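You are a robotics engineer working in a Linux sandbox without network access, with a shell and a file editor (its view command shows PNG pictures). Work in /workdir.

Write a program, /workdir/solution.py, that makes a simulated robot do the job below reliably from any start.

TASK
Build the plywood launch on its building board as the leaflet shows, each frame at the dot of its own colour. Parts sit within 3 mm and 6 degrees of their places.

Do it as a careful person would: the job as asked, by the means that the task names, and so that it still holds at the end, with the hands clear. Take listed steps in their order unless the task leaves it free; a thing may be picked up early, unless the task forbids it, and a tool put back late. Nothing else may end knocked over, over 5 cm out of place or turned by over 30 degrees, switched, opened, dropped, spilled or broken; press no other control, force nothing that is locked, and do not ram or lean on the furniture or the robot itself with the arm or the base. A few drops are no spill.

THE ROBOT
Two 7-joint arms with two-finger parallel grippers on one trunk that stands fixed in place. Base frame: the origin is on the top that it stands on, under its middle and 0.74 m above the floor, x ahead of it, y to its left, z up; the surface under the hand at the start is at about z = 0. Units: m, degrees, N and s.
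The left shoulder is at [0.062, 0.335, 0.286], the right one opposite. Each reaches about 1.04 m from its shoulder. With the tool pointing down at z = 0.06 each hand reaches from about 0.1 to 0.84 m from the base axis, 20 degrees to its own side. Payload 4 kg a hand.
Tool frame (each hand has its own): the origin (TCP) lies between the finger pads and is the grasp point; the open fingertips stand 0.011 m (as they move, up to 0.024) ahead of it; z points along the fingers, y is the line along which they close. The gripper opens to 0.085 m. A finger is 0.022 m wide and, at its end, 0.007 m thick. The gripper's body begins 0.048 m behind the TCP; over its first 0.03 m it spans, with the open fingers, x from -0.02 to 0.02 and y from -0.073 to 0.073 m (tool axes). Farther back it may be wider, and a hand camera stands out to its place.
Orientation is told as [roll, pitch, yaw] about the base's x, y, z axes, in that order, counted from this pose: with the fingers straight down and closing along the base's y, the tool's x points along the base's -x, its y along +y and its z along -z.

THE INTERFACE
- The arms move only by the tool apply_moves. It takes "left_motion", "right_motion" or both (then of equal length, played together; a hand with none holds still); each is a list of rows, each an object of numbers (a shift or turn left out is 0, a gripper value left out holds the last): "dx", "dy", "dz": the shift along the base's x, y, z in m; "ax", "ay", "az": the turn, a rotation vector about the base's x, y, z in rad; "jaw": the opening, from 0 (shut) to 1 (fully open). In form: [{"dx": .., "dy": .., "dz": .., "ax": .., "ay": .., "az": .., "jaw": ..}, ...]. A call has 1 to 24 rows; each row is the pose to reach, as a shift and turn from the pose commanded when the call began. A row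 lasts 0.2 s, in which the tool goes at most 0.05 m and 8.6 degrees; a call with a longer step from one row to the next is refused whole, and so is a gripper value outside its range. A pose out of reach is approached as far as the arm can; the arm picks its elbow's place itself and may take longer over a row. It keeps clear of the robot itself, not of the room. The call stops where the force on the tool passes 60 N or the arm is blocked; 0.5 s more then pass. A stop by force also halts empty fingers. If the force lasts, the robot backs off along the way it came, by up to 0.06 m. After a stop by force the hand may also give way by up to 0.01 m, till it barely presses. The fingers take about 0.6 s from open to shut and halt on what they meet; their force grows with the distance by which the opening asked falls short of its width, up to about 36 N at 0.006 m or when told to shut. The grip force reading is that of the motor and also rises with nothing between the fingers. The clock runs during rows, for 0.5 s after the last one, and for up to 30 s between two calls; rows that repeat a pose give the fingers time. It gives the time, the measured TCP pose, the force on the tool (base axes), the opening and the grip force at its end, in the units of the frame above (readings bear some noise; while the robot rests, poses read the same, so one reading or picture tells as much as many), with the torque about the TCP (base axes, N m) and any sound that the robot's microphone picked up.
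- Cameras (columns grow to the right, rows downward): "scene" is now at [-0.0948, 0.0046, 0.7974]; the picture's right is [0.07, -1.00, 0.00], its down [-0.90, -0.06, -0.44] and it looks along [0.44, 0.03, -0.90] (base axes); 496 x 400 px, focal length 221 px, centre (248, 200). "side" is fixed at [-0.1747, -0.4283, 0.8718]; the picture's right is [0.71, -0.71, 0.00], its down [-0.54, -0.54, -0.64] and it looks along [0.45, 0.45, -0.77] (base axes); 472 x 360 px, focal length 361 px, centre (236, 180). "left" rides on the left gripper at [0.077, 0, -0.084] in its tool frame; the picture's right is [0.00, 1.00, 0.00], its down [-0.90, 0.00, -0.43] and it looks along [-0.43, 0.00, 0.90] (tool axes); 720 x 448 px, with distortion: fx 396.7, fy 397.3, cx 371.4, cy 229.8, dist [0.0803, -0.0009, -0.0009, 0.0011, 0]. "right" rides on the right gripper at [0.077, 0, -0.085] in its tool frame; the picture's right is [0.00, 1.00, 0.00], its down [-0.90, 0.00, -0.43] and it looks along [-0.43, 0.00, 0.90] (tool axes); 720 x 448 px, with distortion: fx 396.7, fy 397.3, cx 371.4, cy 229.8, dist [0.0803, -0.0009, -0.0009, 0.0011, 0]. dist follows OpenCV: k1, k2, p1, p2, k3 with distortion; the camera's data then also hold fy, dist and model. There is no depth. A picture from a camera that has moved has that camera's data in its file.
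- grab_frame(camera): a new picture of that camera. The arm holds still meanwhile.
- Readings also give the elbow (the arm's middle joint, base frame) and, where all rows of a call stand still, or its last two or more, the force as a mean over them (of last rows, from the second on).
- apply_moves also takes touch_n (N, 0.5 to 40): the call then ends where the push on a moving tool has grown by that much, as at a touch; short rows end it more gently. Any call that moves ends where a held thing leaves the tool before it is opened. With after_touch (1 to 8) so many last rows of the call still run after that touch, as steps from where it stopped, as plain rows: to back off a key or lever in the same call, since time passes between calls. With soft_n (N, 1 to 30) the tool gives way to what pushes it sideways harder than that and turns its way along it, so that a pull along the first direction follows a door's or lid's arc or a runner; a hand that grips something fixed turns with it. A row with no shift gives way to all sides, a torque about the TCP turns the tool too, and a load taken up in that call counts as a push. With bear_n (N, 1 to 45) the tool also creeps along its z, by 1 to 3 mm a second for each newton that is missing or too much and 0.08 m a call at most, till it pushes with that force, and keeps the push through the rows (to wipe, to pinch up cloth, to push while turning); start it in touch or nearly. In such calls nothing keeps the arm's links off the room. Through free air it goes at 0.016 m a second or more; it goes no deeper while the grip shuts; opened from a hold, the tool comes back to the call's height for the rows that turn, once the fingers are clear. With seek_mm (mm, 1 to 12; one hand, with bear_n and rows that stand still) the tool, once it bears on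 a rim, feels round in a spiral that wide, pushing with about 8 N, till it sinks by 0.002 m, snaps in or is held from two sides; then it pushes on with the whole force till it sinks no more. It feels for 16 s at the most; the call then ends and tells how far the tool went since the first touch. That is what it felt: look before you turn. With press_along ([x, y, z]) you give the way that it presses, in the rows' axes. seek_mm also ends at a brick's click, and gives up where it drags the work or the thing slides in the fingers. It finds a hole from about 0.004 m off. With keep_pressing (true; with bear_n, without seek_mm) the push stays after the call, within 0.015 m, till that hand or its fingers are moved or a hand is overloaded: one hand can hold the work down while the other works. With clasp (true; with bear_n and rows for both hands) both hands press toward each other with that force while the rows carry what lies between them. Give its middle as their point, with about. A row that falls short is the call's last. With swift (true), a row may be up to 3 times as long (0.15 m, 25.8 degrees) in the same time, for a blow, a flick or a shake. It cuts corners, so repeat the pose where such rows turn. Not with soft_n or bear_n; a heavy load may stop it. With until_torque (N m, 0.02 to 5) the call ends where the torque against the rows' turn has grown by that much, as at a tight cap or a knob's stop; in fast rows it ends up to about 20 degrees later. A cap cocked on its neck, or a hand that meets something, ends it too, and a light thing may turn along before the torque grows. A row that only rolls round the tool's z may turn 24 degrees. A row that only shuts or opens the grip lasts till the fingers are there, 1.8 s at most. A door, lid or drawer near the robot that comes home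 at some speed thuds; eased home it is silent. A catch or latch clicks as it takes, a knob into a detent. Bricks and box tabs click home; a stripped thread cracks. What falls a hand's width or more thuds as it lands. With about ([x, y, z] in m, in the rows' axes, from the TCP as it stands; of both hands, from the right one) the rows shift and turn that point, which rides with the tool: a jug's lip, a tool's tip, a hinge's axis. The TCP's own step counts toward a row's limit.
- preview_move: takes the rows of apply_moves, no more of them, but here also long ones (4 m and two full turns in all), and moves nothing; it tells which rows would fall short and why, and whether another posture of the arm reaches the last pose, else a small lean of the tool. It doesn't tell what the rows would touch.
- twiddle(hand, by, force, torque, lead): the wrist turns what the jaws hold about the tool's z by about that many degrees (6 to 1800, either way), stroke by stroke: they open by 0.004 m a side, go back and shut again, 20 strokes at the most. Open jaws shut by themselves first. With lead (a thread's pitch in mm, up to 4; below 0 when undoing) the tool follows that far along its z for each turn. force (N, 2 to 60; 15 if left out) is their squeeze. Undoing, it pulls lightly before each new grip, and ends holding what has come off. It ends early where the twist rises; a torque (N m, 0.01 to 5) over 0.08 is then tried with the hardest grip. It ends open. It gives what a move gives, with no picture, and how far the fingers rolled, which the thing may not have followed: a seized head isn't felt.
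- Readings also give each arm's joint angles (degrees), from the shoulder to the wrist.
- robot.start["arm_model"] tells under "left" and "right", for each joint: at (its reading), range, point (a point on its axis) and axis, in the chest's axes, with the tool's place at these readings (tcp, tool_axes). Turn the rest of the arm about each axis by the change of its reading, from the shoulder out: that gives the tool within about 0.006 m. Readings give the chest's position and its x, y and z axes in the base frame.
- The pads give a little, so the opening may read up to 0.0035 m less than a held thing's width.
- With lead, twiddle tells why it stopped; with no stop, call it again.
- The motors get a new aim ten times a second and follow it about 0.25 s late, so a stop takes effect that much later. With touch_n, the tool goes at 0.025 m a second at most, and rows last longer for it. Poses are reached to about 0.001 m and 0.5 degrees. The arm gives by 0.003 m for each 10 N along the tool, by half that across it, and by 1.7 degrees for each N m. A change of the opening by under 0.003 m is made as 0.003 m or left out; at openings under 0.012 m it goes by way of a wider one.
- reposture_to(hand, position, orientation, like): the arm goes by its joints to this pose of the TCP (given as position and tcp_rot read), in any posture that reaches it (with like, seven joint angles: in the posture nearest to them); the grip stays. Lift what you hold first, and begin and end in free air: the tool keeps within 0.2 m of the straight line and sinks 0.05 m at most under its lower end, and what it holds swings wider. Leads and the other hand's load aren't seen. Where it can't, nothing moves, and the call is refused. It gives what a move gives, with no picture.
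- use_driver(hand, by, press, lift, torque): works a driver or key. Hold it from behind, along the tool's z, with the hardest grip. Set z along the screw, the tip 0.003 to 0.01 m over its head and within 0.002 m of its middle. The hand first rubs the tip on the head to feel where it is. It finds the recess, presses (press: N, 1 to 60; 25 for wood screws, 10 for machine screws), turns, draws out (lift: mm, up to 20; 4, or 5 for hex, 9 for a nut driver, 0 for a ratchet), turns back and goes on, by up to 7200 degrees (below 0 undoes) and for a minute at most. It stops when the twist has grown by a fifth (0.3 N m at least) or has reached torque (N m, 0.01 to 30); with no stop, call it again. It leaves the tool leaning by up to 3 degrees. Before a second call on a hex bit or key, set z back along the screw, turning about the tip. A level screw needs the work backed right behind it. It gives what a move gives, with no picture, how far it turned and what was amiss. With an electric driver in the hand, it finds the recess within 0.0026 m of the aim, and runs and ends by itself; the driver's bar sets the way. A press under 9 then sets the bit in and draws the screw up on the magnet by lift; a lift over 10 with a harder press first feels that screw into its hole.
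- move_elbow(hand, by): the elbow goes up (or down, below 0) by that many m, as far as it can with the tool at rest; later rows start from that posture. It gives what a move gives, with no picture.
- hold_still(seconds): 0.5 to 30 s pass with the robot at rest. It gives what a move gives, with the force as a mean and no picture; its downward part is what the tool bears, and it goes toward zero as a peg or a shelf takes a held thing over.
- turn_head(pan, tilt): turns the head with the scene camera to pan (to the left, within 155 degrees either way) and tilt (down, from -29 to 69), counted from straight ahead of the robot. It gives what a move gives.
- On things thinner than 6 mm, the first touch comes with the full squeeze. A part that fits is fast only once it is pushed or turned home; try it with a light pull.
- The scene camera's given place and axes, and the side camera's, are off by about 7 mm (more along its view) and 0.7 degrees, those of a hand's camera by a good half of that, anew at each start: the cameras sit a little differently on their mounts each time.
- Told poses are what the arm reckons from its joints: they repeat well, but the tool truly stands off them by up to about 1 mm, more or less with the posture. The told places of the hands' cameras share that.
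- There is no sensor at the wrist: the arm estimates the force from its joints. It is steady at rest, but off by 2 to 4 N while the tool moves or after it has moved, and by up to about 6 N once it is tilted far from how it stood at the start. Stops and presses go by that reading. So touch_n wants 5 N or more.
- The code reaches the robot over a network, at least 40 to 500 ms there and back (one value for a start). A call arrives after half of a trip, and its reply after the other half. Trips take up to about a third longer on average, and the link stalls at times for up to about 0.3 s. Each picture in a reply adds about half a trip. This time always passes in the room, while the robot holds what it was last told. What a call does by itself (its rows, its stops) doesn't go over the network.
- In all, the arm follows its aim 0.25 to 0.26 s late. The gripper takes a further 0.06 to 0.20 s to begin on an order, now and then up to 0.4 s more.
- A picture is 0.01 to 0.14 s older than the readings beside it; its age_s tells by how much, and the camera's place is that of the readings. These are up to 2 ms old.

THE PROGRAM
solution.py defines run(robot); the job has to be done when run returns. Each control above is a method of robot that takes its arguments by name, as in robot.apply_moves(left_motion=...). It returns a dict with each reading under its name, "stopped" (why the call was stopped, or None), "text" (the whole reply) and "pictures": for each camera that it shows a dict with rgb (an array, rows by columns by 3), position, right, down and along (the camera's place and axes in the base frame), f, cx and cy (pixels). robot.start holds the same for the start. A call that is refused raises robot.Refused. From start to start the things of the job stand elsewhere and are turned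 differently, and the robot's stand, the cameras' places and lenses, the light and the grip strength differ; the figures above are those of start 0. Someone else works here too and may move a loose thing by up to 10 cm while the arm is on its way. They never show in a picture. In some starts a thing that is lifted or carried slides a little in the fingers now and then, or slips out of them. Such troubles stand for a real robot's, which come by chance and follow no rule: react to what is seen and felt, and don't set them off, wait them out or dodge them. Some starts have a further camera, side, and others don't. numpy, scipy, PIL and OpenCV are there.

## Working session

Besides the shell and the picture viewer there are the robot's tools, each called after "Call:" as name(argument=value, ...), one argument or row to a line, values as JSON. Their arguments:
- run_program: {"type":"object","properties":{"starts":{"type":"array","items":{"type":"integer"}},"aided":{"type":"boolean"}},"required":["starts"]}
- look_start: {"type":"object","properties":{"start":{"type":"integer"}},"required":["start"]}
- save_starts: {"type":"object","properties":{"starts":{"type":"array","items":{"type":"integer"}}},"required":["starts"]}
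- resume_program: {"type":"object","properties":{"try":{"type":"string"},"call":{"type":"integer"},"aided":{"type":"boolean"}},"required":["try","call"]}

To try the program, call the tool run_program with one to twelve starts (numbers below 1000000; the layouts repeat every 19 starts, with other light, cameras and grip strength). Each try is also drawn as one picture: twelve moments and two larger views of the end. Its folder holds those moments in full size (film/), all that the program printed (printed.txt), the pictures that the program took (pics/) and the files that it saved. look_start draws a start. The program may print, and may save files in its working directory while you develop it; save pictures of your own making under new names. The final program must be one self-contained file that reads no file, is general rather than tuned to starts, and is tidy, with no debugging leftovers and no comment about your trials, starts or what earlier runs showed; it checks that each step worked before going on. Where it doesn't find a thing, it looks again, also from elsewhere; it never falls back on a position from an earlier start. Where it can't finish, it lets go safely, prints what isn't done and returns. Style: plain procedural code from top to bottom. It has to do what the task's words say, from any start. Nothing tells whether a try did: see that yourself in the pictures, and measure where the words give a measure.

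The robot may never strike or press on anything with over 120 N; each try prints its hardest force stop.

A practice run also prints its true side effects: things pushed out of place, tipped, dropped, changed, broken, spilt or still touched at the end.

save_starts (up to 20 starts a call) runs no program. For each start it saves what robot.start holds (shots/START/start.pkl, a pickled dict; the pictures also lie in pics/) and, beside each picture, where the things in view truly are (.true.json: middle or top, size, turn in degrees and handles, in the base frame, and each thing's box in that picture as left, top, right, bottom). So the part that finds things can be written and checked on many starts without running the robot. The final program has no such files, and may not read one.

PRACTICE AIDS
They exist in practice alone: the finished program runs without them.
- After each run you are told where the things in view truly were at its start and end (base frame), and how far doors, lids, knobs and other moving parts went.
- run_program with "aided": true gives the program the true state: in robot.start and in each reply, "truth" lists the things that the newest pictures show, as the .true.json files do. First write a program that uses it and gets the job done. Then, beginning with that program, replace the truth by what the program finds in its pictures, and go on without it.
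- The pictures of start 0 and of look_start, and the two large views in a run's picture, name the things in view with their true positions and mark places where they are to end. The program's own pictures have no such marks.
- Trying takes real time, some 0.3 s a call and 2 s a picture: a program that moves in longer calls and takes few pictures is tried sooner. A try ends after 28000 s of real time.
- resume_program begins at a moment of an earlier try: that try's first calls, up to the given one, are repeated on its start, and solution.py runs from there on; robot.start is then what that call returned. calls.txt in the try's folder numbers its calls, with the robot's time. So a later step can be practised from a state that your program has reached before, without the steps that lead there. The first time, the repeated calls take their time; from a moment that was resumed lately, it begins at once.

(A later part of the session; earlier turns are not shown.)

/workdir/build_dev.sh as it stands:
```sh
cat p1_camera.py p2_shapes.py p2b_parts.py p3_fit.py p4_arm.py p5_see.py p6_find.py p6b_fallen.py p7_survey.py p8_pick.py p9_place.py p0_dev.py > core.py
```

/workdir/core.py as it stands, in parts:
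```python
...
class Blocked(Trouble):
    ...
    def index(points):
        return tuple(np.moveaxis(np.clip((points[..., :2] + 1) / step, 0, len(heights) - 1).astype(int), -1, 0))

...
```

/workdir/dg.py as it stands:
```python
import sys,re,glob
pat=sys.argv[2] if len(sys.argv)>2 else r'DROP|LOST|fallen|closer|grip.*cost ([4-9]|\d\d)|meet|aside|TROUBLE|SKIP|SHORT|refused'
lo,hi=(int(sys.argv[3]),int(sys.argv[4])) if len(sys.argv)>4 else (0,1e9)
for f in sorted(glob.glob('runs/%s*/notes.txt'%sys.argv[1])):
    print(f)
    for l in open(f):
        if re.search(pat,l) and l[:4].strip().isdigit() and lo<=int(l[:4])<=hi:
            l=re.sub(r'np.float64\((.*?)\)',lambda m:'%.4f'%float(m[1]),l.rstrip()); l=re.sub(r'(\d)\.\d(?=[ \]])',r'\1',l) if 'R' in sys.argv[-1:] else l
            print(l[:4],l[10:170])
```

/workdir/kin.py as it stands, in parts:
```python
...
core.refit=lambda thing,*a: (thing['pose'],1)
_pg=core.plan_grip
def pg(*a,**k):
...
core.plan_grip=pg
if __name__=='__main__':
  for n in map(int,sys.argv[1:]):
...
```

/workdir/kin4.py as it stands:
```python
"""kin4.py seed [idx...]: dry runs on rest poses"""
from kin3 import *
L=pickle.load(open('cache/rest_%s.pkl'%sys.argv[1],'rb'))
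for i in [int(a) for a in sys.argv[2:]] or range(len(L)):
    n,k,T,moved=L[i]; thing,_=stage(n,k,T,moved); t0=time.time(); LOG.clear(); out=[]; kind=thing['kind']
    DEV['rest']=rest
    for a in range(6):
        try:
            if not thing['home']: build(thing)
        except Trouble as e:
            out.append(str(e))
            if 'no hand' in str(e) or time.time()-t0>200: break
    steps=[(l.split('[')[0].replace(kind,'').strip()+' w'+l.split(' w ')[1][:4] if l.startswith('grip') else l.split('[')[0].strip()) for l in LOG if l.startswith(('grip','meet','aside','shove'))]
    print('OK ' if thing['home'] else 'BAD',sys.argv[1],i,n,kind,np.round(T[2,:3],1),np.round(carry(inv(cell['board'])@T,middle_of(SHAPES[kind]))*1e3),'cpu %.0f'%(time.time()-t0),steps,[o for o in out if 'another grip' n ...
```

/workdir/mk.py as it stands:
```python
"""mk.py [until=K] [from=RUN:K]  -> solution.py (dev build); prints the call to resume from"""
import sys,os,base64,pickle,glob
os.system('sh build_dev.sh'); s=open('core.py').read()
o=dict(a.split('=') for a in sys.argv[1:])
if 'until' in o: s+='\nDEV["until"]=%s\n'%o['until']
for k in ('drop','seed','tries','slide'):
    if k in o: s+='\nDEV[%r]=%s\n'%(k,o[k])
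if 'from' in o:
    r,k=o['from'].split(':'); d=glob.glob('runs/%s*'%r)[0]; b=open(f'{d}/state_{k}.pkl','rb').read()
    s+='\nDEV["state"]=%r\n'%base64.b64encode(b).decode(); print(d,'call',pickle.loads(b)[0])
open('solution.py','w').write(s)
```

```bash
cd /workdir && python3 - <<'E'
s=open('kin.py').read(); i=s.index('_pg=core'); j=s.index("if __name__"); open('kin.py','w').write(s[:i]+s[j:])
E
export OMP_NUM_THREADS=1; (timeout 560 python3 kin4.py 1 17 18 21 23 35 40 > /tmp/k1.txt 2>&1 & timeout 560 python3 kin4.py 2 2 8 16 > /tmp/k2.txt 2>&1; wait); cat /tmp/k1.txt /tmp/k2.txt
```

```text
Traceback (most recent call last):
  File "/workdir/kin4.py", line 9, in <module>
    if not thing['home']: build(thing)
                          ~~~~~^^^^^^^
  File "/workdir/core.py", line 2159, in build
    hand = pick(thing)
  File "/workdir/core.py", line 1823, in pick
    slide(thing, *sliding)
    ~~~~~^^^^^^^^^^^^^^^^^
  File "/workdir/kin.py", line 41, in sl
    _sl(thing,hand,tool,angles,way)
    ~~~^^^^^^^^^^^^^^^^^^^^^^^^^^^^
  File "/workdir/core.py", line 1773, in slide
    set_opening(hand, 0)
    ~~~~~~~~~~~^^^^^^^^^
  File "/workdir/core.py", line 837, in set_opening
    send("apply_moves", **{hand + "_motion": [{"jaw": float(np.clip(width / FULL_OPENING, 0, 1))}] * 2})
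    ~~~~^^^^^^^^^^^^^^^^^^^^^^^^^^^^^^^^^^^^^^^^^^^^^^^^^^^^^^^^^^^^^^^^^^^^^^^^^^^^^^^^^^^^^^^^^^^^^^^^
  File "/workdir/core.py", line 778, in send
    cell["reading"] = getattr(cell["robot"], command)(**arguments)
                      ~~~~~~~~~~~~~~~~~~~~~~~~~~~~~~~^^^^^^^^^^^^^
  File "/workdir/kin.py", line 14, in apply_moves
    if row.get('jaw')==0: r[hand+'_opening']=s.width
                                             ^^^^^^^
AttributeError: 'Kin' object has no attribute 'width'
Traceback (most recent call last):
  File "/workdir/kin4.py", line 9, in <module>
    if not thing['home']: build(thing)
                          ~~~~~^^^^^^^
  File "/workdir/core.py", line 2159, in build
    hand = pick(thing)
  File "/workdir/core.py", line 1823, in pick
    slide(thing, *sliding)
    ~~~~~^^^^^^^^^^^^^^^^^
  File "/workdir/kin.py", line 41, in sl
    _sl(thing,hand,tool,angles,way)
    ~~~^^^^^^^^^^^^^^^^^^^^^^^^^^^^
  File "/workdir/core.py", line 1773, in slide
    set_opening(hand, 0)
    ~~~~~~~~~~~^^^^^^^^^
  File "/workdir/core.py", line 837, in set_opening
    send("apply_moves", **{hand + "_motion": [{"jaw": float(np.clip(width / FULL_OPENING, 0, 1))}] * 2})
    ~~~~^^^^^^^^^^^^^^^^^^^^^^^^^^^^^^^^^^^^^^^^^^^^^^^^^^^^^^^^^^^^^^^^^^^^^^^^^^^^^^^^^^^^^^^^^^^^^^^^
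  File "/workdir/core.py", line 778, in send
    cell["reading"] = getattr(cell["robot"], command)(**arguments)
                      ~~~~~~~~~~~~~~~~~~~~~~~~~~~~~~~^^^^^^^^^^^^^
  File "/workdir/kin.py", line 14, in apply_moves
    if row.get('jaw')==0: r[hand+'_opening']=s.width
                                             ^^^^^^^
AttributeError: 'Kin' object has no attribute 'width'
```

```bash
cd /workdir && sed -i 's/s.r\[.text.\]=..; s.t=0/s.r["text"]=""; s.t=0; s.width=0/' kin.py && export OMP_NUM_THREADS=1; (python3 kin4.py 1 17 18 21 23 35 40 > /tmp/k1.txt 2>&1;  python3 kin4.py 2 2 8 16 > /tmp/k2.txt 2>&1) & sleep 100; cat /tmp/k1.txt; python3 mk.py drop=1.0 slide=1 tries=5 until=4
```

```text
/workdir/core.py:1820: UserWarning: Gimbal lock detected. Setting third angle to zero since it is not possible to uniquely determine all angles.
  cost, choice = plan_grip(thing, to_seat)
```

Call:
run_program(
  starts=[57,60,63],
  aided=true,
)

```text
start 57: the program ran to its end; ended at 1244 s after 370 calls; force stops 1, the hardest at 60 N; side effects: none; picture: runs/019_start57/film.png
truly, at the start (base frame, m): plywood keel middle [0.445, 0.067, 0.035], turned -90.0 degrees; red dot frame middle [0.235, 0.405, 0.039], turned -90.0 degrees; orange dot frame middle [0.365, 0.3, 0.035], turned -90.0 degrees; yellow dot frame middle [0.365, 0.353, 0.039], turned -90.0 degrees; green dot frame middle [0.235, 0.3, 0.039], turned -90.0 degrees; blue dot frame middle [0.365, 0.405, 0.035], turned -90.0 degrees; purple dot frame middle [0.235, 0.353, 0.039], turned -90.0 degrees; ballast saddle middle [0.458, 0.326, 0.011], turned 12.0 degrees; ballast saddle middle [0.454, 0.45, 0.011], turned 139.0 degrees; deck stringer middle [0.477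, 0.142, 0.008], turned -93.0 degrees; deck stringer middle [0.4, 0.07, 0.015], turned -90.0 degrees; aft deck middle [0.286, -0.241, 0.016], turned -97.0 degrees; fore deck middle [0.546, -0.222, 0.009], turned -135.0 degrees; wheelhouse middle [0.167, -0.155, 0.022], turned -9.0 degrees; wheelhouse roof middle [0.053, -0.226, 0.012], turned -177.0 degrees; ship funnel middle [0.089, 0.246, 0.021], turned 64.0 degrees
truly, at the end (base frame, m): plywood keel middle [0.24, 0.067, 0.043], turned -90.0 degrees; red dot frame middle [0.24, 0.205, 0.047], turned -90.0 degrees; orange dot frame middle [0.365, 0.284, 0.013], turned 90.0 degrees; yellow dot frame middle [0.24, 0.105, 0.047], turned -90.0 degrees; green dot frame middle [0.235, 0.3, 0.039], turned -90.0 degrees; blue dot frame middle [0.365, 0.405, 0.035], turned -90.0 degrees; purple dot frame middle [0.235, 0.353, 0.039], turned -90.0 degrees; ballast saddle middle [0.458, 0.326, 0.011], turned 12.0 degrees; ballast saddle middle [0.454, 0.45, 0.011], turned 139.0 degrees; deck stringer middle [0.486, 0.142, 0.002], turned -93.0 degrees; deck stringer middle [0.4, 0.069, 0.015], turned -90.0 degrees; aft deck middle [0.286, -0.241, 0.016], turned -97.0 degrees; fore deck middle [0.546, -0.222, 0.009], turned -135.0 degrees; wheelhouse middle [0.167, -0.155, 0.022], turned -9.0 degrees; wheelhouse roof middle [0.053, -0.226, 0.012], turned -177.0 degrees; ship funnel middle [0.089, 0.246, 0.021], turned 64.0 degrees
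the keel slipped out of the fingers
the keel lay badly and was slid along
the orange frame slipped out of the fingers
the orange frame lay badly and was slid along
the fingers missed the orange frame
the fingers missed the orange frame
the fingers missed the orange frame
t 1243.8 calls 370 real 720

start 60: the program ran to its end; ended at 1241 s after 426 calls; force stops 0; side effects: none; picture: runs/019_start60/film.png
truly, at the start (base frame, m): plywood keel middle [0.495, -0.083, 0.035], turned -90.0 degrees; red dot frame middle [0.285, 0.255, 0.039], turned -90.0 degrees; orange dot frame middle [0.415, 0.15, 0.035], turned -90.0 degrees; yellow dot frame middle [0.415, 0.203, 0.039], turned -90.0 degrees; green dot frame middle [0.285, 0.15, 0.039], turned -90.0 degrees; blue dot frame middle [0.415, 0.255, 0.035], turned -90.0 degrees; purple dot frame middle [0.285, 0.203, 0.039], turned -90.0 degrees; ballast saddle middle [0.157, 0.234, 0.011], turned 47.0 degrees; ballast saddle middle [0.468, 0.31, 0.011], turned 95.0 degrees; deck stringer middle [0.322, -0.183, 0.015], turned 2.0 degrees; deck stringer middle [0.288, -0.074, 0.015], turned -135.0 degrees; aft deck middle [0.399, -0.338, 0.016], turned -84.0 degrees; fore deck middle [0.589, -0.356, 0.009], turned 21.0 degrees; wheelhouse middle [0.097, -0.186, 0.022], turned -25.0 degrees; wheelhouse roof middle [0.209, -0.371, 0.012], turned 3.0 degrees; ship funnel middle [0.392, -0.235, 0.021], turned -94.0 degrees
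truly, at the end (base frame, m): plywood keel middle [0.29, -0.083, 0.043], turned -90.0 degrees; red dot frame middle [0.29, 0.055, 0.047], turned 83.0 degrees; orange dot frame middle [0.29, 0.005, 0.043], turned 90.0 degrees; yellow dot frame middle [0.29, -0.045, 0.047], turned 90.0 degrees; green dot frame middle [0.285, 0.15, 0.039], turned -90.0 degrees; blue dot frame middle [0.415, 0.255, 0.035], turned -90.0 degrees; purple dot frame middle [0.285, 0.203, 0.039], turned -90.0 degrees; ballast saddle middle [0.157, 0.234, 0.011], turned 47.0 degrees; ballast saddle middle [0.468, 0.31, 0.011], turned 95.0 degrees; deck stringer middle [0.201, -0.004, 0.008], turned 90.0 degrees; deck stringer middle [0.17, 0.023, 0.008], turned 90.0 degrees; aft deck middle [0.399, -0.338, 0.016], turned -84.0 degrees; fore deck middle [0.589, -0.356, 0.009], turned 21.0 degrees; wheelhouse middle [0.097, -0.186, 0.022], turned -25.0 degrees; wheelhouse roof middle [0.209, -0.371, 0.012], turned 3.0 degrees; ship funnel middle [0.412, -0.24, 0.021], turned -85.0 degrees
the keel slipped out of the fingers
the keel lay badly and was slid along
the keel lay badly and was slid along
the yellow frame slipped out of the fingers
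the yellow frame lay badly and was slid along
t 1241.3 calls 426 real 765

start 63: the program ran to its end; ended at 1368 s after 482 calls; force stops 0; side effects: none; picture: runs/019_start63/film.png
truly, at the start (base frame, m): plywood keel middle [0.445, 0.067, 0.035], turned -90.0 degrees; red dot frame middle [0.235, 0.405, 0.039], turned -90.0 degrees; orange dot frame middle [0.365, 0.3, 0.035], turned -90.0 degrees; yellow dot frame middle [0.365, 0.353, 0.039], turned -90.0 degrees; green dot frame middle [0.235, 0.3, 0.039], turned -90.0 degrees; blue dot frame middle [0.365, 0.405, 0.035], turned -90.0 degrees; purple dot frame middle [0.235, 0.353, 0.039], turned -90.0 degrees; ballast saddle middle [0.465, 0.475, 0.011], turned -143.0 degrees; ballast saddle middle [0.355, 0.501, 0.011], turned -148.0 degrees; deck stringer middle [0.378, 0.267, 0.01], turned -7.0 degrees; deck stringer middle [0.174, -0.048, 0.014], turned 136.0 degrees; aft deck middle [0.355, -0.205, 0.016], turned -90.0 degrees; fore deck middle [0.499, -0.245, 0.009], turned -104.0 degrees; wheelhouse middle [0.222, -0.198, 0.022], turned 94.0 degrees; wheelhouse roof middle [0.043, -0.201, 0.012], turned 73.0 degrees; ship funnel middle [0.123, 0.128, 0.021], turned 180.0 degrees
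truly, at the end (base frame, m): plywood keel middle [0.24, 0.067, 0.043], turned -90.0 degrees; red dot frame middle [0.24, 0.205, 0.047], turned -90.0 degrees; orange dot frame middle [0.24, 0.155, 0.043], turned 90.0 degrees; yellow dot frame middle [0.24, 0.105, 0.047], turned 89.0 degrees; green dot frame middle [0.235, 0.3, 0.039], turned -90.0 degrees; blue dot frame middle [0.365, 0.405, 0.035], turned -90.0 degrees; purple dot frame middle [0.235, 0.353, 0.039], turned -90.0 degrees; ballast saddle middle [0.465, 0.475, 0.011], turned -143.0 degrees; ballast saddle middle [0.355, 0.501, 0.011], turned -148.0 degrees; deck stringer middle [0.388, 0.278, 0.006], turned 0.0 degrees; deck stringer middle [0.176, 0.535, 0.008], turned -180.0 degrees; aft deck middle [0.355, -0.205, 0.016], turned -90.0 degrees; fore deck middle [0.499, -0.245, 0.009], turned -104.0 degrees; wheelhouse middle [0.222, -0.198, 0.022], turned 94.0 degrees; wheelhouse roof middle [0.043, -0.201, 0.012], turned 73.0 degrees; ship funnel middle [0.123, 0.128, 0.021], turned 180.0 degrees
the keel slipped out of the fingers
the keel lay badly and was slid along
the orange frame slipped out of the fingers
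the orange frame lay badly and was slid along
the yellow frame slipped out of the fingers
the yellow frame lay badly and was slid along
the yellow frame slipped out of the fingers
t 1367.6 calls 482 real 853
```

```bash
cd /workdir && python3 dg.py 019 'DROP|fallen|closer|shove|touched|slid |grip.*cost ([4-9]|\d\d)|meet|TROUBLE|SKIP|SHORT|refus|LEFT|done red' | cut -c1-165; cat /tmp/k1.txt /tmp/k2.txt | grep -E "^(OK|BAD)"
```

```text
runs/019_start57/notes.txt
  38 DROP keel 0.08 [132.4 193.5 91.3 | 4.1 5.8 2.6]
  40 TROUBLE the keel slipped out of the fingers
  54 fallen keel 0.85 [109.4 228.7 12.9 | 81.6 4.8 21.3]
  69 closer keel False 0.85 [109.8 228.6 11.9 | 81.7 4.9 21.4] true-est [-27.5 -11.3 -13.9 | -0.3]
  69 grip keel left cost 14.8 [37.3 18.2 18.0 | -90.0 0.0 15.0] w 36.0 52.0
  69 shove keel left [115.4 207.9 42.8 | -0.0 -0.0 45.1] [ 12. -33.   0.]
  74   touched None [0.3 -1.0 3.1 | -0.1 -0.2 0.2] [-0.1, -0.4, 0.1]
  75   slid None [-0.1 -0.6 7.9 | 0.1 0.0 0.2] [0.1, 1.6, -1.1]
  76 TROUBLE the keel lay badly and was slid along
  90 fallen keel 0.85 [112.0 227.5 12.7 | 82.8 5.1 19.6]
 105 closer keel False 0.85 [112.2 227.6 12.1 | 83.8 4.9 19.7] true-est [-27.4 -10.9 -14.0 | 0.5]
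 105 grip keel left cost 15.1 [-163.4 13.6 18.0 | -90.0 0.0 15.0] w 36.0 52.0
 117 meet 0.3 [-13.0 0.0 46.0 | 0.0 0.0 0.0] 0.004 [427.9 192.1 101.9 | 50.0 5.5 81.6] [ 47.  34. -20. 117.  25.  -7.  95.] [ -35.   31.    4.  108.  -41.   81. -130
 193  done red frame [-0.1 -0.3 -0.1 | 0.1 -0.4 179.8] 0.86 true-est [0.2 -0.6 0.1 | 0.3]
 205 DROP orange frame 0.00 [-95.8 123.1 64.1 | -0.3 -0.7 -179.6]
 207 TROUBLE the orange frame slipped out of the fingers
 216 fallen orange frame 0.92 [-104.0 120.5 21.6 | -179.7 72.0 -179.4]
 228 closer orange frame False 0.88 [-103.7 120.9 21.2 | 179.6 -72.1 0.6] true-est [0.8 -30.0 -21.2 | -0.5]
 228 grip orange frame left cost 18.7 [18.0 21.8 31.0 | 90.0 0.0 90.0] w 62.0 78.0
 228 shove orange frame left [-70.3 121.1 39.6 | 0.0 -0.0 -44.9] [49.  9.  0.]
 232   touched stopped in row 10  [0.4 -0.3 -0.0 | 0.1 0.0 -0.4] [0.3, 0.8, -0.7]
 233   slid None [0.9 -0.9 15.7 | -0.2 0.2 -0.4] [-0.6, 3.6, 4.6]
 234 TROUBLE the orange frame lay badly and was slid along
 247 fallen orange frame 0.93 [-103.7 121.1 22.0 | -179.3 71.9 -179.2]
 259 closer orange frame False 0.87 [-103.6 120.9 21.3 | -179.6 72.2 -179.4] true-est [0.8 -29.9 -21.4 | -0.5]
 259 grip orange frame left cost 18.5 [-18.0 -21.8 31.0 | 90.0 0.0 -90.0] w 62.0 78.0
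 267 LEFT stopped in row 2 (
 270 TROUBLE the fingers missed the orange frame
 279 fallen orange frame 0.92 [-102.8 120.7 22.1 | -179.6 71.9 -178.1]
 291 closer orange frame False 0.88 [-102.8 120.9 21.1 | -180.0 72.3 -178.5] true-est [1.8 -30.1 -21.2 | -0.4]
 291 grip orange frame left cost 18.6 [-18.0 -21.8 31.0 | -90.0 0.0 90.0] w 62.0 78.0
 299 LEFT stopped in row 1 (
 302 TROUBLE the fingers missed the orange frame
 311 fallen orange frame 0.92 [-107.9 121.8 23.6 | -179.1 70.4 -179.0]
 323 closer orange frame False 0.87 [-107.6 121.8 23.4 | 179.9 70.0 -179.9] true-est [0.9 -29.9 -23.4 | -0.0]
 323 grip orange frame right cost 19.2 [-18.0 -21.8 31.0 | 90.0 0.0 -90.0] w 62.0 78.0
 335 TROUBLE the fingers missed the orange frame
 335 SKIP orange frame
runs/019_start60/notes.txt
  73 DROP keel 0.49 [137.7 93.2 113.1 | -4.5 -3.3 -24.6]
  75 TROUBLE the keel slipped out of the fingers
  84 fallen keel 0.77 [142.0 101.8 5.3 | -47.9 -0.1 -17.3]
  98 closer keel False 0.84 [141.7 101.7 5.3 | -47.9 -0.1 -17.3] true-est [21.5 -5.0 -1.3 | 0.4]
  98 shove keel left [144.0 117.7 54.8 | 0.0 -0.0 90.0] [-22.  12.   0.]
 103   touched None [0.1 0.2 3.1 | -0.1 -0.4 0.0] [1.4, 0.6, 1.8]
 104   slid None [0.8 -0.2 5.2 | 0.0 -0.4 0.0] [-0.6, -0.7, 1.8]
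 105 TROUBLE the keel lay badly and was slid along
 118 fallen keel 0.76 [117.5 106.3 6.2 | -54.8 0.3 -16.7]
 132 closer keel False 0.84 [117.2 106.2 5.6 | -55.0 0.5 -16.7] true-est [23.9 -5.5 -2.6 | -0.2]
 132 grip keel left cost 19.2 [-130.3 -20.7 18.0 | -90.0 0.0 180.0] w 36.0 44.0
 132 shove keel left [119.9 123.8 48.3 | -0.0 -0.0 -180.0] [-6.  8.  0.]
 137   touched stopped in row 10  [-1.0 0.9 -0.9 | -0.1 0.0 -0.2] [-0.1, 1.3, -0.4]
 138   slid None [0.6 -0.9 -1.6 | 0.6 0.3 -0.1] [1.3, -1.0, 4.7]
 139 TROUBLE the keel lay badly and was slid along
 152 fallen keel 0.76 [109.5 109.3 5.9 | -53.4 -0.3 -15.8]
 166 closer keel False 0.84 [109.5 109.2 5.1 | -53.4 -0.1 -15.9] true-est [23.9 -5.3 -1.1 | -0.1]
 166 grip keel right cost 20.4 [41.9 -22.5 18.0 | -90.0 0.0 180.0] w 36.0 41.0
 177 meet 0.3 [-13.0 0.0 46.0 | 0.0 0.0 180.0] 0.004 [225.7 122.0 97.2 | -52.6 -2.1 102.0] [ -3.  35.  -1. 110. -46.  54.  49.] [  37.   21.   12.  135. -109.   45. 
 252  done red frame [-0.1 0.3 0.0 | -0.0 0.1 0.1] 0.82 true-est [-1.3 1.0 -0.1 | -0.1]
 299 DROP yellow frame 0.24 [-98.4 103.1 87.0 | -9.2 -1.1 -143.5]
 301 TROUBLE the yellow frame slipped out of the fingers
 315 fallen yellow frame 0.86 [-11.1 107.0 2.8 | -2.4 73.7 -90.6]
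 331 closer yellow frame False 0.85 [-11.3 107.1 2.4 | -1.9 74.2 -90.0] true-est [-34.0 -0.1 -2.4 | 0.0]
 331 grip yellow frame left cost 18.8 [-17.1 -24.4 31.0 | -90.0 0.0 90.0] w 62.0 78.0
 331 shove yellow frame left [-10.1 72.0 41.3 | -0.0 0.0 -90.0] [-14.  38.   0.]
 338   touched stopped in row 11  [-0.3 0.5 1.5 | -0.2 0.3 0.2] [-0.1, -0.4, 0.9]
 339   slid None [0.4 0.4 10.8 | -0.3 0.3 0.2] [0.6, 1.6, 2.9]
 340 TROUBLE the yellow frame lay badly and was slid along
 355 fallen yellow frame 0.88 [-11.8 109.7 2.3 | 0.7 -74.6 90.7]
 371 closer yellow frame False 0.84 [-12.1 109.8 2.6 | 1.6 -75.0 89.6] true-est [-33.8 0.1 -2.6 | 0.4]
 371 grip yellow frame left cost 18.6 [17.1 24.4 31.0 | -90.0 0.0 -90.0] w 62.0 78.0
 384 meet 1.6 [0.0 -14.0 72.0 | 0.0 0.0 90.0] 0.004 [126.4 116.1 100.4 | -6.8 -38.7 174.5] [  35.   38.   13.  120.  -93.   55. -113.] [  0.   5.  13. 126. -50.  58.
runs/019_start63/notes.txt
  57 DROP keel 0.74 [140.3 58.3 82.5 | -1.1 -3.8 23.8]
  59 TROUBLE the keel slipped out of the fingers
  68 fallen keel 0.84 [143.6 73.6 13.5 | 77.4 4.0 15.1]
  81 closer keel False 0.84 [143.7 73.7 13.5 | 77.6 4.0 15.1] true-est [-28.6 -8.1 -12.6 | -0.3]
  81 grip keel left cost 12.9 [37.3 18.2 18.0 | -90.0 0.0 15.0] w 36.0 52.0
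  81 shove keel left [147.0 52.8 46.3 | 0.0 -0.0 44.9] [-6. -8. -0.]
  86   touched stopped in row 9 ( [-0.1 -0.4 -0.1 | 0.2 -0.1 0.1] [0.6, -1.3, 1.9]
  87   slid None [-3.7 0.5 -1.1 | 0.0 -0.6 -0.0] [4.5, -2.0, 3.3]
  88 TROUBLE the keel lay badly and was slid along
  97 fallen keel 0.85 [139.2 69.3 13.2 | 75.3 4.1 15.2]
 110 closer keel False 0.84 [139.4 69.2 13.2 | 75.5 4.2 15.2] true-est [-28.2 -7.4 -13.3 | -0.3]
 110 grip keel left cost 12.6 [41.9 18.9 18.0 | -90.0 0.0 0.0] w 36.0 52.0
 121 meet 0.3 [-13.0 0.0 46.0 | 0.0 0.0 0.0] 0.004 [107.8 95.7 97.2 | 49.0 -0.7 86.8] [   3.   30.   -4.  128.  -69.   42. -122.] [   9.   14.   -6.  138.  -82.   45
 140 refusal it found no way there; nothing moved
 140 refused right [  24.   29.  -12.  134. -114.   35. -107.] [66. 22.  0. 91. -0. 67. 24.]
 204  done red frame [-0.2 0.2 -0.1 | 0.1 -0.1 179.3] 0.85 true-est [0.2 0.2 0.0 | -0.5]
 219 DROP orange frame 1.00 [51.7 4.5 96.0 | 3.8 2.0 -38.3]
 221 TROUBLE the orange frame slipped out of the fingers
 230 fallen orange frame 0.82 [51.7 40.2 24.4 | -53.3 55.7 -89.9]
 242 closer orange frame False 0.89 [51.8 40.3 24.3 | -53.6 55.6 -90.1] true-est [-15.0 -24.9 -21.3 | -0.0]
 242 grip orange frame right cost 14.7 [-0.0 -51.4 66.8 | -0.0 -60.0 90.0] w 4.0 15.0
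 242 shove orange frame left [80.0 23.0 69.5 | -0.0 0.0 -135.1] [16. 19.  0.]
 246   touched stopped in row 10  [-0.1 -0.1 0.5 | -0.2 0.3 0.0] [0.0, -0.5, 1.8]
 247   slid None [-0.4 -0.2 8.4 | -0.2 0.3 0.0] [-1.1, 0.1, -0.2]
 248 TROUBLE the orange frame lay badly and was slid along
 262 fallen orange frame 0.81 [51.8 40.8 25.2 | -54.5 55.6 -91.2]
 276 closer orange frame False 0.89 [51.7 40.3 24.1 | -53.2 55.6 -89.7] true-est [-15.0 -24.0 -21.1 | -0.4]
 276 grip orange frame right cost 14.7 [-0.0 -51.4 66.8 | -0.0 -60.0 90.0] w 4.0 15.0
 288 meet 0.5 [0.0 0.0 70.0 | 0.0 0.0 -90.0] 0.004 [82.8 194.6 99.6 | -29.4 -1.5 94.5] [ 38.  32.   2.  96. -41.  42. -92.] [  1.  10.   9. 110. -35.  65. -70.]
 343 DROP yellow frame 0.46 [-34.7 71.0 97.2 | -3.0 -0.5 -158.8]
 345 TROUBLE the yellow frame slipped out of the fingers
 354 fallen yellow frame 0.87 [-88.7 117.5 19.7 | -117.8 -76.5 20.0]
 366 closer yellow frame False 0.83 [-89.1 117.7 19.1 | 118.0 76.7 -159.9] true-est [33.9 -4.0 -20.2 | 0.7]
 366 grip yellow frame left cost 12.9 [-15.3 22.9 31.0 | 90.0 0.0 -105.0] w 62.0 78.0
 366 shove yellow frame left [-84.5 153.7 42.7 | 0.0 -0.0 89.9] [ 74. -43.  -0.]
 370   touched stopped in row 10  [-0.1 -0.3 0.8 | 0.0 0.0 0.0] [0.0, 0.1, 1.7]
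 371   slid None [-1.1 0.7 18.7 | -0.2 -0.1 0.0] [2.1, 2.0, 6.1]
 372 TROUBLE the yellow frame lay badly and was slid along
 382 fallen yellow frame 0.93 [-87.3 117.4 19.2 | -115.0 -76.1 17.4]
 394 closer yellow frame False 0.83 [-87.9 117.4 18.2 | 113.0 77.1 -164.9] true-est [34.2 -3.8 -19.3 | -0.2]
 394 grip yellow frame left cost 12.9 [-15.3 22.9 31.0 | 90.0 0.0 -105.0] w 62.0 78.0
 404 LEFT stopped in row 2 (
 406 TROUBLE the yellow frame slipped out of the fingers
 418 fallen yellow frame 0.94 [-103.1 96.1 16.7 | 174.0 -90.0 73.7]
 430 closer yellow frame False 0.79 [-103.3 95.9 16.5 | 3.8 -89.9 -116.4] true-est [32.7 -13.2 -2.5 | -64.8]
 430 grip yellow frame left cost 14.4 [9.5 -12.2 34.5 | -90.0 0.0 -90.0] w 69.0 85.0
 440 meet 3.9 [0.0 18.1 74.0 | -0.0 15.0 90.0] 0.004 [307.1 100.1 99.6 | -7.3 -54.3 -123.0] [ 61.  31.  -7. 119.  91.  22. -21.] [-14.  43.   4.  89. -37.  96.  76.]
OK  1 17 3 bollard [-0.5 -0.8  0.1] [212.  78.   6.] cpu 120 ['grip  right cost 42.0 w13.8', 'shove bollard left', 'grip  right cost 37.9 w13.8', 'shove bollard left', 'grip  right cost 20.8 w11.7', 'meet 5.4'] []
BAD 1 18 18 mast [-1.  -0.3  0. ] [67. 89.  4.] cpu 36 ['shove mast left', 'shove mast left', 'shove mast left', 'shove mast left', 'shove mast left', 'shove mast left'] []
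OK  1 21 4 orange frame [-1.  -0.   0.2] [-55.  -6.  11.] cpu 23 ['shove orange frame right', 'grip  right cost 14.4 w62.0', 'meet 1.6'] []
OK  1 23 4 green frame [-0.9  0.   0.4] [-47. -18.  18.] cpu 28 ['shove green frame right', 'grip  right cost 16.2 w62.0', 'meet 1.7'] []
BAD 1 35 17 bollard [-0.8  0.5  0.1] [193. -92.   6.] cpu 43 [] ['no hand can get at the bollard']
OK  1 40 8 orange frame [-1. -0.  0.] [41. 47. 14.] cpu 34 ['shove orange frame left', 'shove orange frame left', 'grip  right cost 16.0 w62.0', 'meet 1.8'] []
BAD 2 2 6 orange frame [1. 0. 0.] [-19. 107.   2.] cpu 38 ['shove orange frame left', 'shove orange frame left', 'shove orange frame left', 'shove orange frame left', 'shove orange frame left', 'shove orange frame left'] []
OK  2 8 11 saddle [ 1. -0. -0.] [128. -26.  32.] cpu 46 ['shove saddle right', 'grip  right cost 12.3 w23.6', 'meet 1.7'] []
OK  2 16 15 bollard [1.  0.3 0.1] [322. 145.   6.] cpu 125 ['grip  right cost 35.2 w16.0', 'shove bollard left', 'grip  right cost 17.1 w11.7', 'meet 8.1'] []
```

```bash
cd /workdir && for f in runs/018*/notes.txt runs/019*/notes.txt; do awk -v f=${f:5:11} '/ grip /{g=$0; e=0} / grip .*(frame|stringer).*(w 6|w 7|w 46|w 10|0\.06[29]|0\.07[0-9]*\),|0\.046\),|0\.01\),)/{e=1; sub(/np.float64/,"",g); sub(/np.float64.*/,"",g); printf "\n%s %s", f, substr(g,16,90)} e&&/ down /{printf " | down %s %s %s F %s%s%s", $5,$6,$7,$(NF-2),$(NF-1),$NF} e&&/ shut /{printf " | shut %s %s %s%s%s", $4,$5,$6,$7,$8} e&&/TROUBLE/{printf " %s",$6; e=0} / meet | aside | shove /{e=0}' $f; done | cut -c1-220; echo; grep -E "^ *(2[6-7][0-9]|33[0-5]) " runs/019_start57/notes.txt | grep -v dump| cut -c1-150
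```

```text
018_start57 blue frame right cost 14.9 [-15.7 -19.8 31.0 | -90.0 0.0 105.0] ((0.062),  | down [0.0 0.1 -0.8 F [0.2,-0.5,0.8] | shut 0.062 23.7 [-0.6,0.7,0.3]
018_start57 blue frame left cost 18.4 [-14.9 0.0 64.8 | 180.0 -75.0 180.0] ((0.077), 0.085) | down [0.3 -0.4 -0.2 F [1.4,0.3,0.9] | shut 0.0 18.3 [0.6,0.2,0.7] missed
018_start57 blue frame left cost 20.1 [18.0 -20.2 31.0 | 90.0 0.0 90.0] ((0.062),  frame
018_start57 blue frame left cost 20.2 [-18.0 20.2 31.0 | -90.0 0.0 90.0] ((0.062),  frame
018_start59 stringer right cost 16.5 [87.2 -22.8 10.0 | -90.0 0.0 180.0] ((0.01),  | down [0.7 -0.5 0.0 F [-0.3,-0.1,1.3] | shut 0.0 23.7 [-1.2,-1.7,4.6] missed
018_start59 stringer left cost 16.2 [-87.2 21.1 10.0 | -90.0 0.0 0.0] ((0.01),  | down [-0.4 0.2 -0.1 F [4.0,-0.1,2.2] | shut 0.0099 34.0 [2.0,0.3,3.0]
018_start60 stringer right cost 14.8 [43.6 21.1 10.0 | -90.0 0.0 0.0] ((0.01),  | down [0.4 -0.4 0.7 F [0.9,2.0,1.5] | shut 0.01 22.6 [2.2,0.8,0.1]
018_start62 red frame right cost 12.7 [13.9 -0.0 60.9 | -0.0 -75.0 -180.0] ((0.07), 0.085) | down [0.1 -0.5 -0.1 F [-2.0,-0.2,-0.1] | shut 0.07 24.7 [-2.0,-0.6,-0.2]
018_start62 yellow frame left cost 15.3 [-14.8 35.3 31.0 | 90.0 0.0 -105.0] ((0.062),  | down [-0.5 0.3 -0.4 F [-1.8,-0.8,0.2] | shut 0.062 25.2 [-1.7,-0.4,-1.0]
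018_start63 orange frame left cost 17.6 [-18.0 -21.8 31.0 | 90.0 0.0 -90.0] ((0.062),  | down [-0.3 0.8 0.2 F [-0.7,1.0,1.4] | shut 0.0 32.5 [-2.0,-1.1,1.3] missed
018_start63 orange frame left cost 16.7 [17.6 -21.5 31.0 | -90.0 0.0 -105.0] ((0.062),  | down [0.1 -0.5 -0.1 F [0.4,0.6,0.5] | shut 0.0619 43.0 [1.6,1.5,1.6]
018_start63 yellow frame left cost 14.8 [14.7 -29.0 31.0 | -90.0 0.0 -105.0] ((0.062),  | down [-0.4 0.2 0.0 F [1.2,-0.1,0.5] | shut 0.0619 42.8 [1.1,-0.4,0.3]
019_start57 orange frame left cost 18.7 [18.0 21.8 31.0 | 90.0 0.0 90.0] w 62.0 78.0
019_start57 orange frame left cost 18.5 [-18.0 -21.8 31.0 | 90.0 0.0 -90.0] w 62.0 78.0 | down [0.2 -0.6 -0.1 F [0.6,0.2,0.2] | shut 0.0 13.9 [-0.9,0.2,-1.7] missed
019_start57 orange frame left cost 18.6 [-18.0 -21.8 31.0 | -90.0 0.0 90.0] w 62.0 78.0 | down [-0.1 -0.2 -0.0 F [0.5,-0.4,-0.6] | shut 0.0 17.2 [0.1,0.4,-0.5] missed
019_start57 orange frame right cost 19.2 [-18.0 -21.8 31.0 | 90.0 0.0 -90.0] w 62.0 78.0 | down [-0.3 -0.6 0.3 F [1.6,-0.9,-0.3] | shut 0.0 14.2 [1.5,-3.8,4.3] missed
019_start60 yellow frame left cost 18.8 [-17.1 -24.4 31.0 | -90.0 0.0 90.0] w 62.0 78.0
019_start60 yellow frame left cost 18.6 [17.1 24.4 31.0 | -90.0 0.0 -90.0] w 62.0 78.0 | down [0.2 -0.1 -0.2 F [0.6,1.7,0.2] | shut 0.062 22.6 [0.7,1.7,0.2]
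019_start63 yellow frame left cost 12.9 [-15.3 22.9 31.0 | 90.0 0.0 -105.0] w 62.0 78.0
019_start63 yellow frame left cost 12.9 [-15.3 22.9 31.0 | 90.0 0.0 -105.0] w 62.0 78.0 | down [-0.1 -0.5 0.1 F [-0.7,-0.2,0.7] | shut 0.0619 42.8 [-1.1,-0.6,0.8] frame
019_start63 yellow frame left cost 14.4 [9.5 -12.2 34.5 | -90.0 0.0 -90.0] w 69.0 85.0 | down [0.2 -0.5 -0.3 F [-0.4,0.7,0.6] | shut 0.0688 42.4 [-0.3,0.7,0.9]

 262  914 close orange frame 0.88 [0.1 0.2 0.1 | 0.0 0.3 -0.1] true-est [0.6 -29.9 -21.2 | -0.9]
 264  917 close orange frame 0.76 [0.2 0.1 0.2 | 0.0 0.0 -0.0] true-est [0.6 -29.8 -21.1 | -0.4]
 266  921 down None [0.2 -0.6 -0.1 | -0.3 0.2 -0.3] [0.6, 0.2, 0.2]
 267  923 LEFT stopped in row 2 (
 268  925 shut 0.0 13.9 [-0.9, 0.2, -1.7]
 270  929 TROUBLE the fingers missed the orange frame
 279  957 fallen orange frame 0.92 [-102.8 120.7 22.1 | -179.6 71.9 -178.1]
 330 1162 close orange frame 0.83 [-0.2 2.0 1.3 | 0.2 -0.1 0.1] true-est [-1.2 -28.6 -23.1 | 0.3]
 332 1166 down None [-0.3 -0.6 0.3 | 0.2 -0.1 0.1] [1.6, -0.9, -0.3]
 333 1168 shut 0.0 14.2 [1.5, -3.8, 4.3]
 335 1172 TROUBLE the fingers missed the orange frame
 335 1172 SKIP orange frame
 335 1172 === part 3 yellow frame call 335 real 687
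 335 1172 grip yellow frame left cost 0.2 [0.0 0.0 70.0 | 0.0 0.0 90.0] w 4.0 20.0
```

```bash
cd /workdir && ls && wc -l p*.py && cat mk.py build_dev.sh && cat p0_dev.py
```

```text
acc.py
ba.py
build_dev.sh
cache
core.py
dev.py
dg.py
dig.py
e1.py
e2.py
e3.py
ed.py
ex.py
kin.py
kin2.py
kin3.py
kin4.py
lib0.py
m_survey.py
mk.py
mont.py
old
p0_dev.py
p1_camera.py
p2_shapes.py
p2b_parts.py
p3_fit.py
p4_arm.py
p5_see.py
p6_find.py
p6b_fallen.py
p7_survey.py
p8_pick.py
p9_place.py
pics
runs
shots
solution.py
start0
t1.py
t10.py
t11.py
t12.py
t13.py
t14.py
t15.py
t16.py
t2.py
t3.py
t4.py
t5.py
t6.py
t7.py
t8.py
t9.py
top.py
view
   142 p0_dev.py
   117 p1_camera.py
   143 p2_shapes.py
   175 p2b_parts.py
    92 p3_fit.py
   426 p4_arm.py
    91 p5_see.py
   147 p6_find.py
   172 p6b_fallen.py
   188 p7_survey.py
   460 p8_pick.py
   190 p9_place.py
  2343 total
"""mk.py [until=K] [from=RUN:K]  -> solution.py (dev build); prints the call to resume from"""
import sys,os,base64,pickle,glob
os.system('sh build_dev.sh'); s=open('core.py').read()
o=dict(a.split('=') for a in sys.argv[1:])
if 'until' in o: s+='\nDEV["until"]=%s\n'%o['until']
for k in ('drop','seed','tries','slide'):
    if k in o: s+='\nDEV[%r]=%s\n'%(k,o[k])
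if 'from' in o:
    r,k=o['from'].split(':'); d=glob.glob('runs/%s*'%r)[0]; b=open(f'{d}/state_{k}.pkl','rb').read()
    s+='\nDEV["state"]=%r\n'%base64.b64encode(b).decode(); print(d,'call',pickle.loads(b)[0])
open('solution.py','w').write(s)
cat p1_camera.py p2_shapes.py p2b_parts.py p3_fit.py p4_arm.py p5_see.py p6_find.py p6b_fallen.py p7_survey.py p8_pick.py p9_place.py p0_dev.py > core.py


# ---------------------------------------------------------------- development aids
import pickle as _pickle, time as _time, os as _os, base64 as _b64
np.set_printoptions(suppress=True, linewidth=200)
DEV = {"calls": 0, "kept": [], "truth": None, "until": None, "state": None, "lines": [], "t0": _time.time()}
_KIND = {'plywood keel': 'keel', 'ballast saddle': 'saddle', 'deck stringer': 'stringer', 'wheelhouse roof': 'roof', 'ship funnel': 'funnel', 'deck bollard': 'bollard', 'wooden mast': 'mast'}


class Counted:
    def __init__(self, robot):
        self.robot, self.Refused = robot, robot.Refused

    def __getattr__(self, name):
        def call(**k):
            DEV["calls"] += 1
            r = getattr(self.robot, name)(**k)
            DEV["pics"] = DEV.get("pics", 0) + (name == "grab_frame")
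            if r.get("truth"):
                DEV["truth"] = r["truth"]
            return r
        return call


def note(*a):
    DEV["lines"].append("%4d %4.0f " % (DEV["calls"], cell["reading"]["t"]) + " ".join(x[:18] if str(x).startswith("stopped in") else str(x) for x in a))
    open("notes.txt", "a").write(DEV["lines"][-1] + "\n")
    if a and a[0] in ("TROUBLE", "grip", "meet"):
        _pickle.dump((DEV["calls"], state()), open("st_%d.pkl" % DEV["calls"], "wb"))


def brief(T):
    return "[%.1f %.1f %.1f | %.1f %.1f %.1f]" % (*T[:3, 3] * 1e3, *Rotation.from_matrix(T[:3, :3]).as_euler("xyz", degrees=True))


def true_error(kind, T):
    t = DEV["truth"]
    if isinstance(t, dict):
        t = t.get("things", [x for v in t.values() if isinstance(v, list) for x in v])
    c = [x for x in t or [] if isinstance(x, dict) and _KIND.get(x["name"], x["name"].replace(" dot", "")) == kind]
    if not c:
        return ""
    DEV.setdefault("sizes", {})[kind] = c[0]["size"]
    x = min(c, key=lambda x: np.linalg.norm(np.array(x["centre"]) - T[:3, 3]))
    return "true-est [%.1f %.1f %.1f | %.1f]" % (*(np.array([*x["centre"][:2], x["foot_top_z"][0]]) - T[:3, 3]) * 1e3, (x["yaw"] - heading(T) + 90) % 180 - 90)


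def keep(view, things, name):
    names = {id(m): k for k, m in SHAPES.items()}
    DEV["kept"].append({"name": name, "call": DEV["calls"], "view": {k: view[k] for k in ("camera", "told", "pose", "K", "dist", "tool", "opening")},
                        "n": view["n"], "things": [(names[id(m)], T) for m, T in things],
                        "hands": {h: (opening(h), tool_pose(h)) for h in HANDS}})


class Enough(Exception):
    pass


def state():
    names = {id(m): k for k, m in SHAPES.items()}
    s = {k: v for k, v in cell.items() if k not in ("robot", "reading")}
    s["start"] = {k: v for k, v in cell["start"].items() if k not in ("pictures", "truth")}
    s["fixtures"] = [(names[id(m)], T) for m, T in cell["fixtures"]]
    s["things"] = [{**t, "views": []} for t in cell["things"]]
    s["held"] = {h: s["things"][[u is t for u in cell["things"]].index(True)] for h, t in cell["held"].items()}
    s["now"] = {k: v for k, v in cell["reading"].items() if k not in ("pictures", "truth")}
    return s


def checkpoint(thing):
    k = [t is thing for t in cell["things"]].index(True)
    if not thing["home"]:
        _pickle.dump((DEV["calls"], state()), open("state_%d.pkl" % k, "wb"))
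        note("=== part", k, thing["kind"], "call", DEV["calls"], "real %.0f" % (_time.time() - DEV["t0"]))
    if DEV["until"] is not None and k >= DEV["until"]:
        raise Enough("enough")


def resumed():
    cell["robot"] = Counted(cell["robot"])
    if DEV["state"] is None:
        return False
    DEV["calls"], s = _pickle.loads(_b64.b64decode(DEV["state"]))
    cell.update(s)
    cell["fixtures"] = [(SHAPES[k], T) for k, T in s["fixtures"]]
    for thing, (kind, x, y, z) in zip(cell["things"], BUILD):
        thing["seat"] = shift(x * MM, y * MM, z * MM)
    return True


def dump_views(thing, views, middle, reach, T=None):
    DEV["dumps"] = DEV.get("dumps", 0) + 1
    k = [t is thing for t in cell["things"]].index(True)
    out = [{a: b for a, b in v.items() if a not in ("slopes", "tints", "screens")} for v in views]
    out = [{a: b for a, b in v.items() if a not in ("rgb", "blocked")} | {"blocked": np.packbits(v["blocked"])} for v in out]
    _pickle.dump((k, state(), out, DEV["truth"], middle, reach, T), open("lost_%d.pkl" % DEV["dumps"], "wb"))
    note("dump", DEV["dumps"])


def skip(thing):
    if not DEV.get("drop") or thing["kind"] in ("keel", "aft deck", "fore deck", "wheelhouse", "roof"):
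        return False
    note("SKIP", thing["kind"])
    if thing["pose"] is not None and over_board(thing):
        return False
    thing["last"] = None
    return True


def force_slide(thing):
    if DEV.get("slide") and thing["fallen"] and not thing.get("slid"):
        thing["slid"] = True
        return True


def maybe_drop(hand):
    thing = cell["held"][hand]
    random = DEV.setdefault("random", np.random.default_rng(int(abs(cell["start"]["pictures"]["scene"]["position"][0]) * 1e6) + DEV.get("seed", 0)))
    if thing.get("dropped") or random.uniform() > DEV.get("drop", 0) * (0.5 if thing["kind"].endswith("frame") else 1):
        return
    thing["dropped"] = True
    seat = plan_seat(hand, thing, thing["in hand"], thing["width"])[1]
    if seat is None:
        return
    a, b, f = tool_pose(hand), shift(z=HOVER) @ seat @ inv(thing["in hand"]), np.clip(random.uniform(-0.2, 1.1), 0, 1)
    goal = pose(a[:3, 3] + f * (b - a)[:3, 3], (a if f < 0.5 else b)[:3, :3]) @ nudge(np.r_[0, 0, 0, random.normal(0, [0.12, 0.12, 0.4])])
    if f > 0:
        riders = carry(goal, load_of(hand))
        goal = shift(z=max((skyline()(riders) - riders[:, 2]).max() + 0.022, 0)) @ goal
        try:
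            travel(hand, goal)
        except Blocked:
            pass
    note("DROP", thing["kind"], "%.2f" % f, brief(inv(cell["board"]) @ held_pose(hand)))
    set_opening(hand, min(thing["width"] + 0.012, FULL_OPENING))


def finish():
    note(DEV.get("sizes"))
    _pickle.dump((DEV.get("pics", 0), DEV["kept"]), open("kept.pkl", "wb"))
    _pickle.dump((DEV["calls"], state()), open("state_end.pkl", "wb"))
    print("t", cell["reading"]["t"], "calls", DEV["calls"], "real %.0f" % (_time.time() - DEV["t0"]))
```

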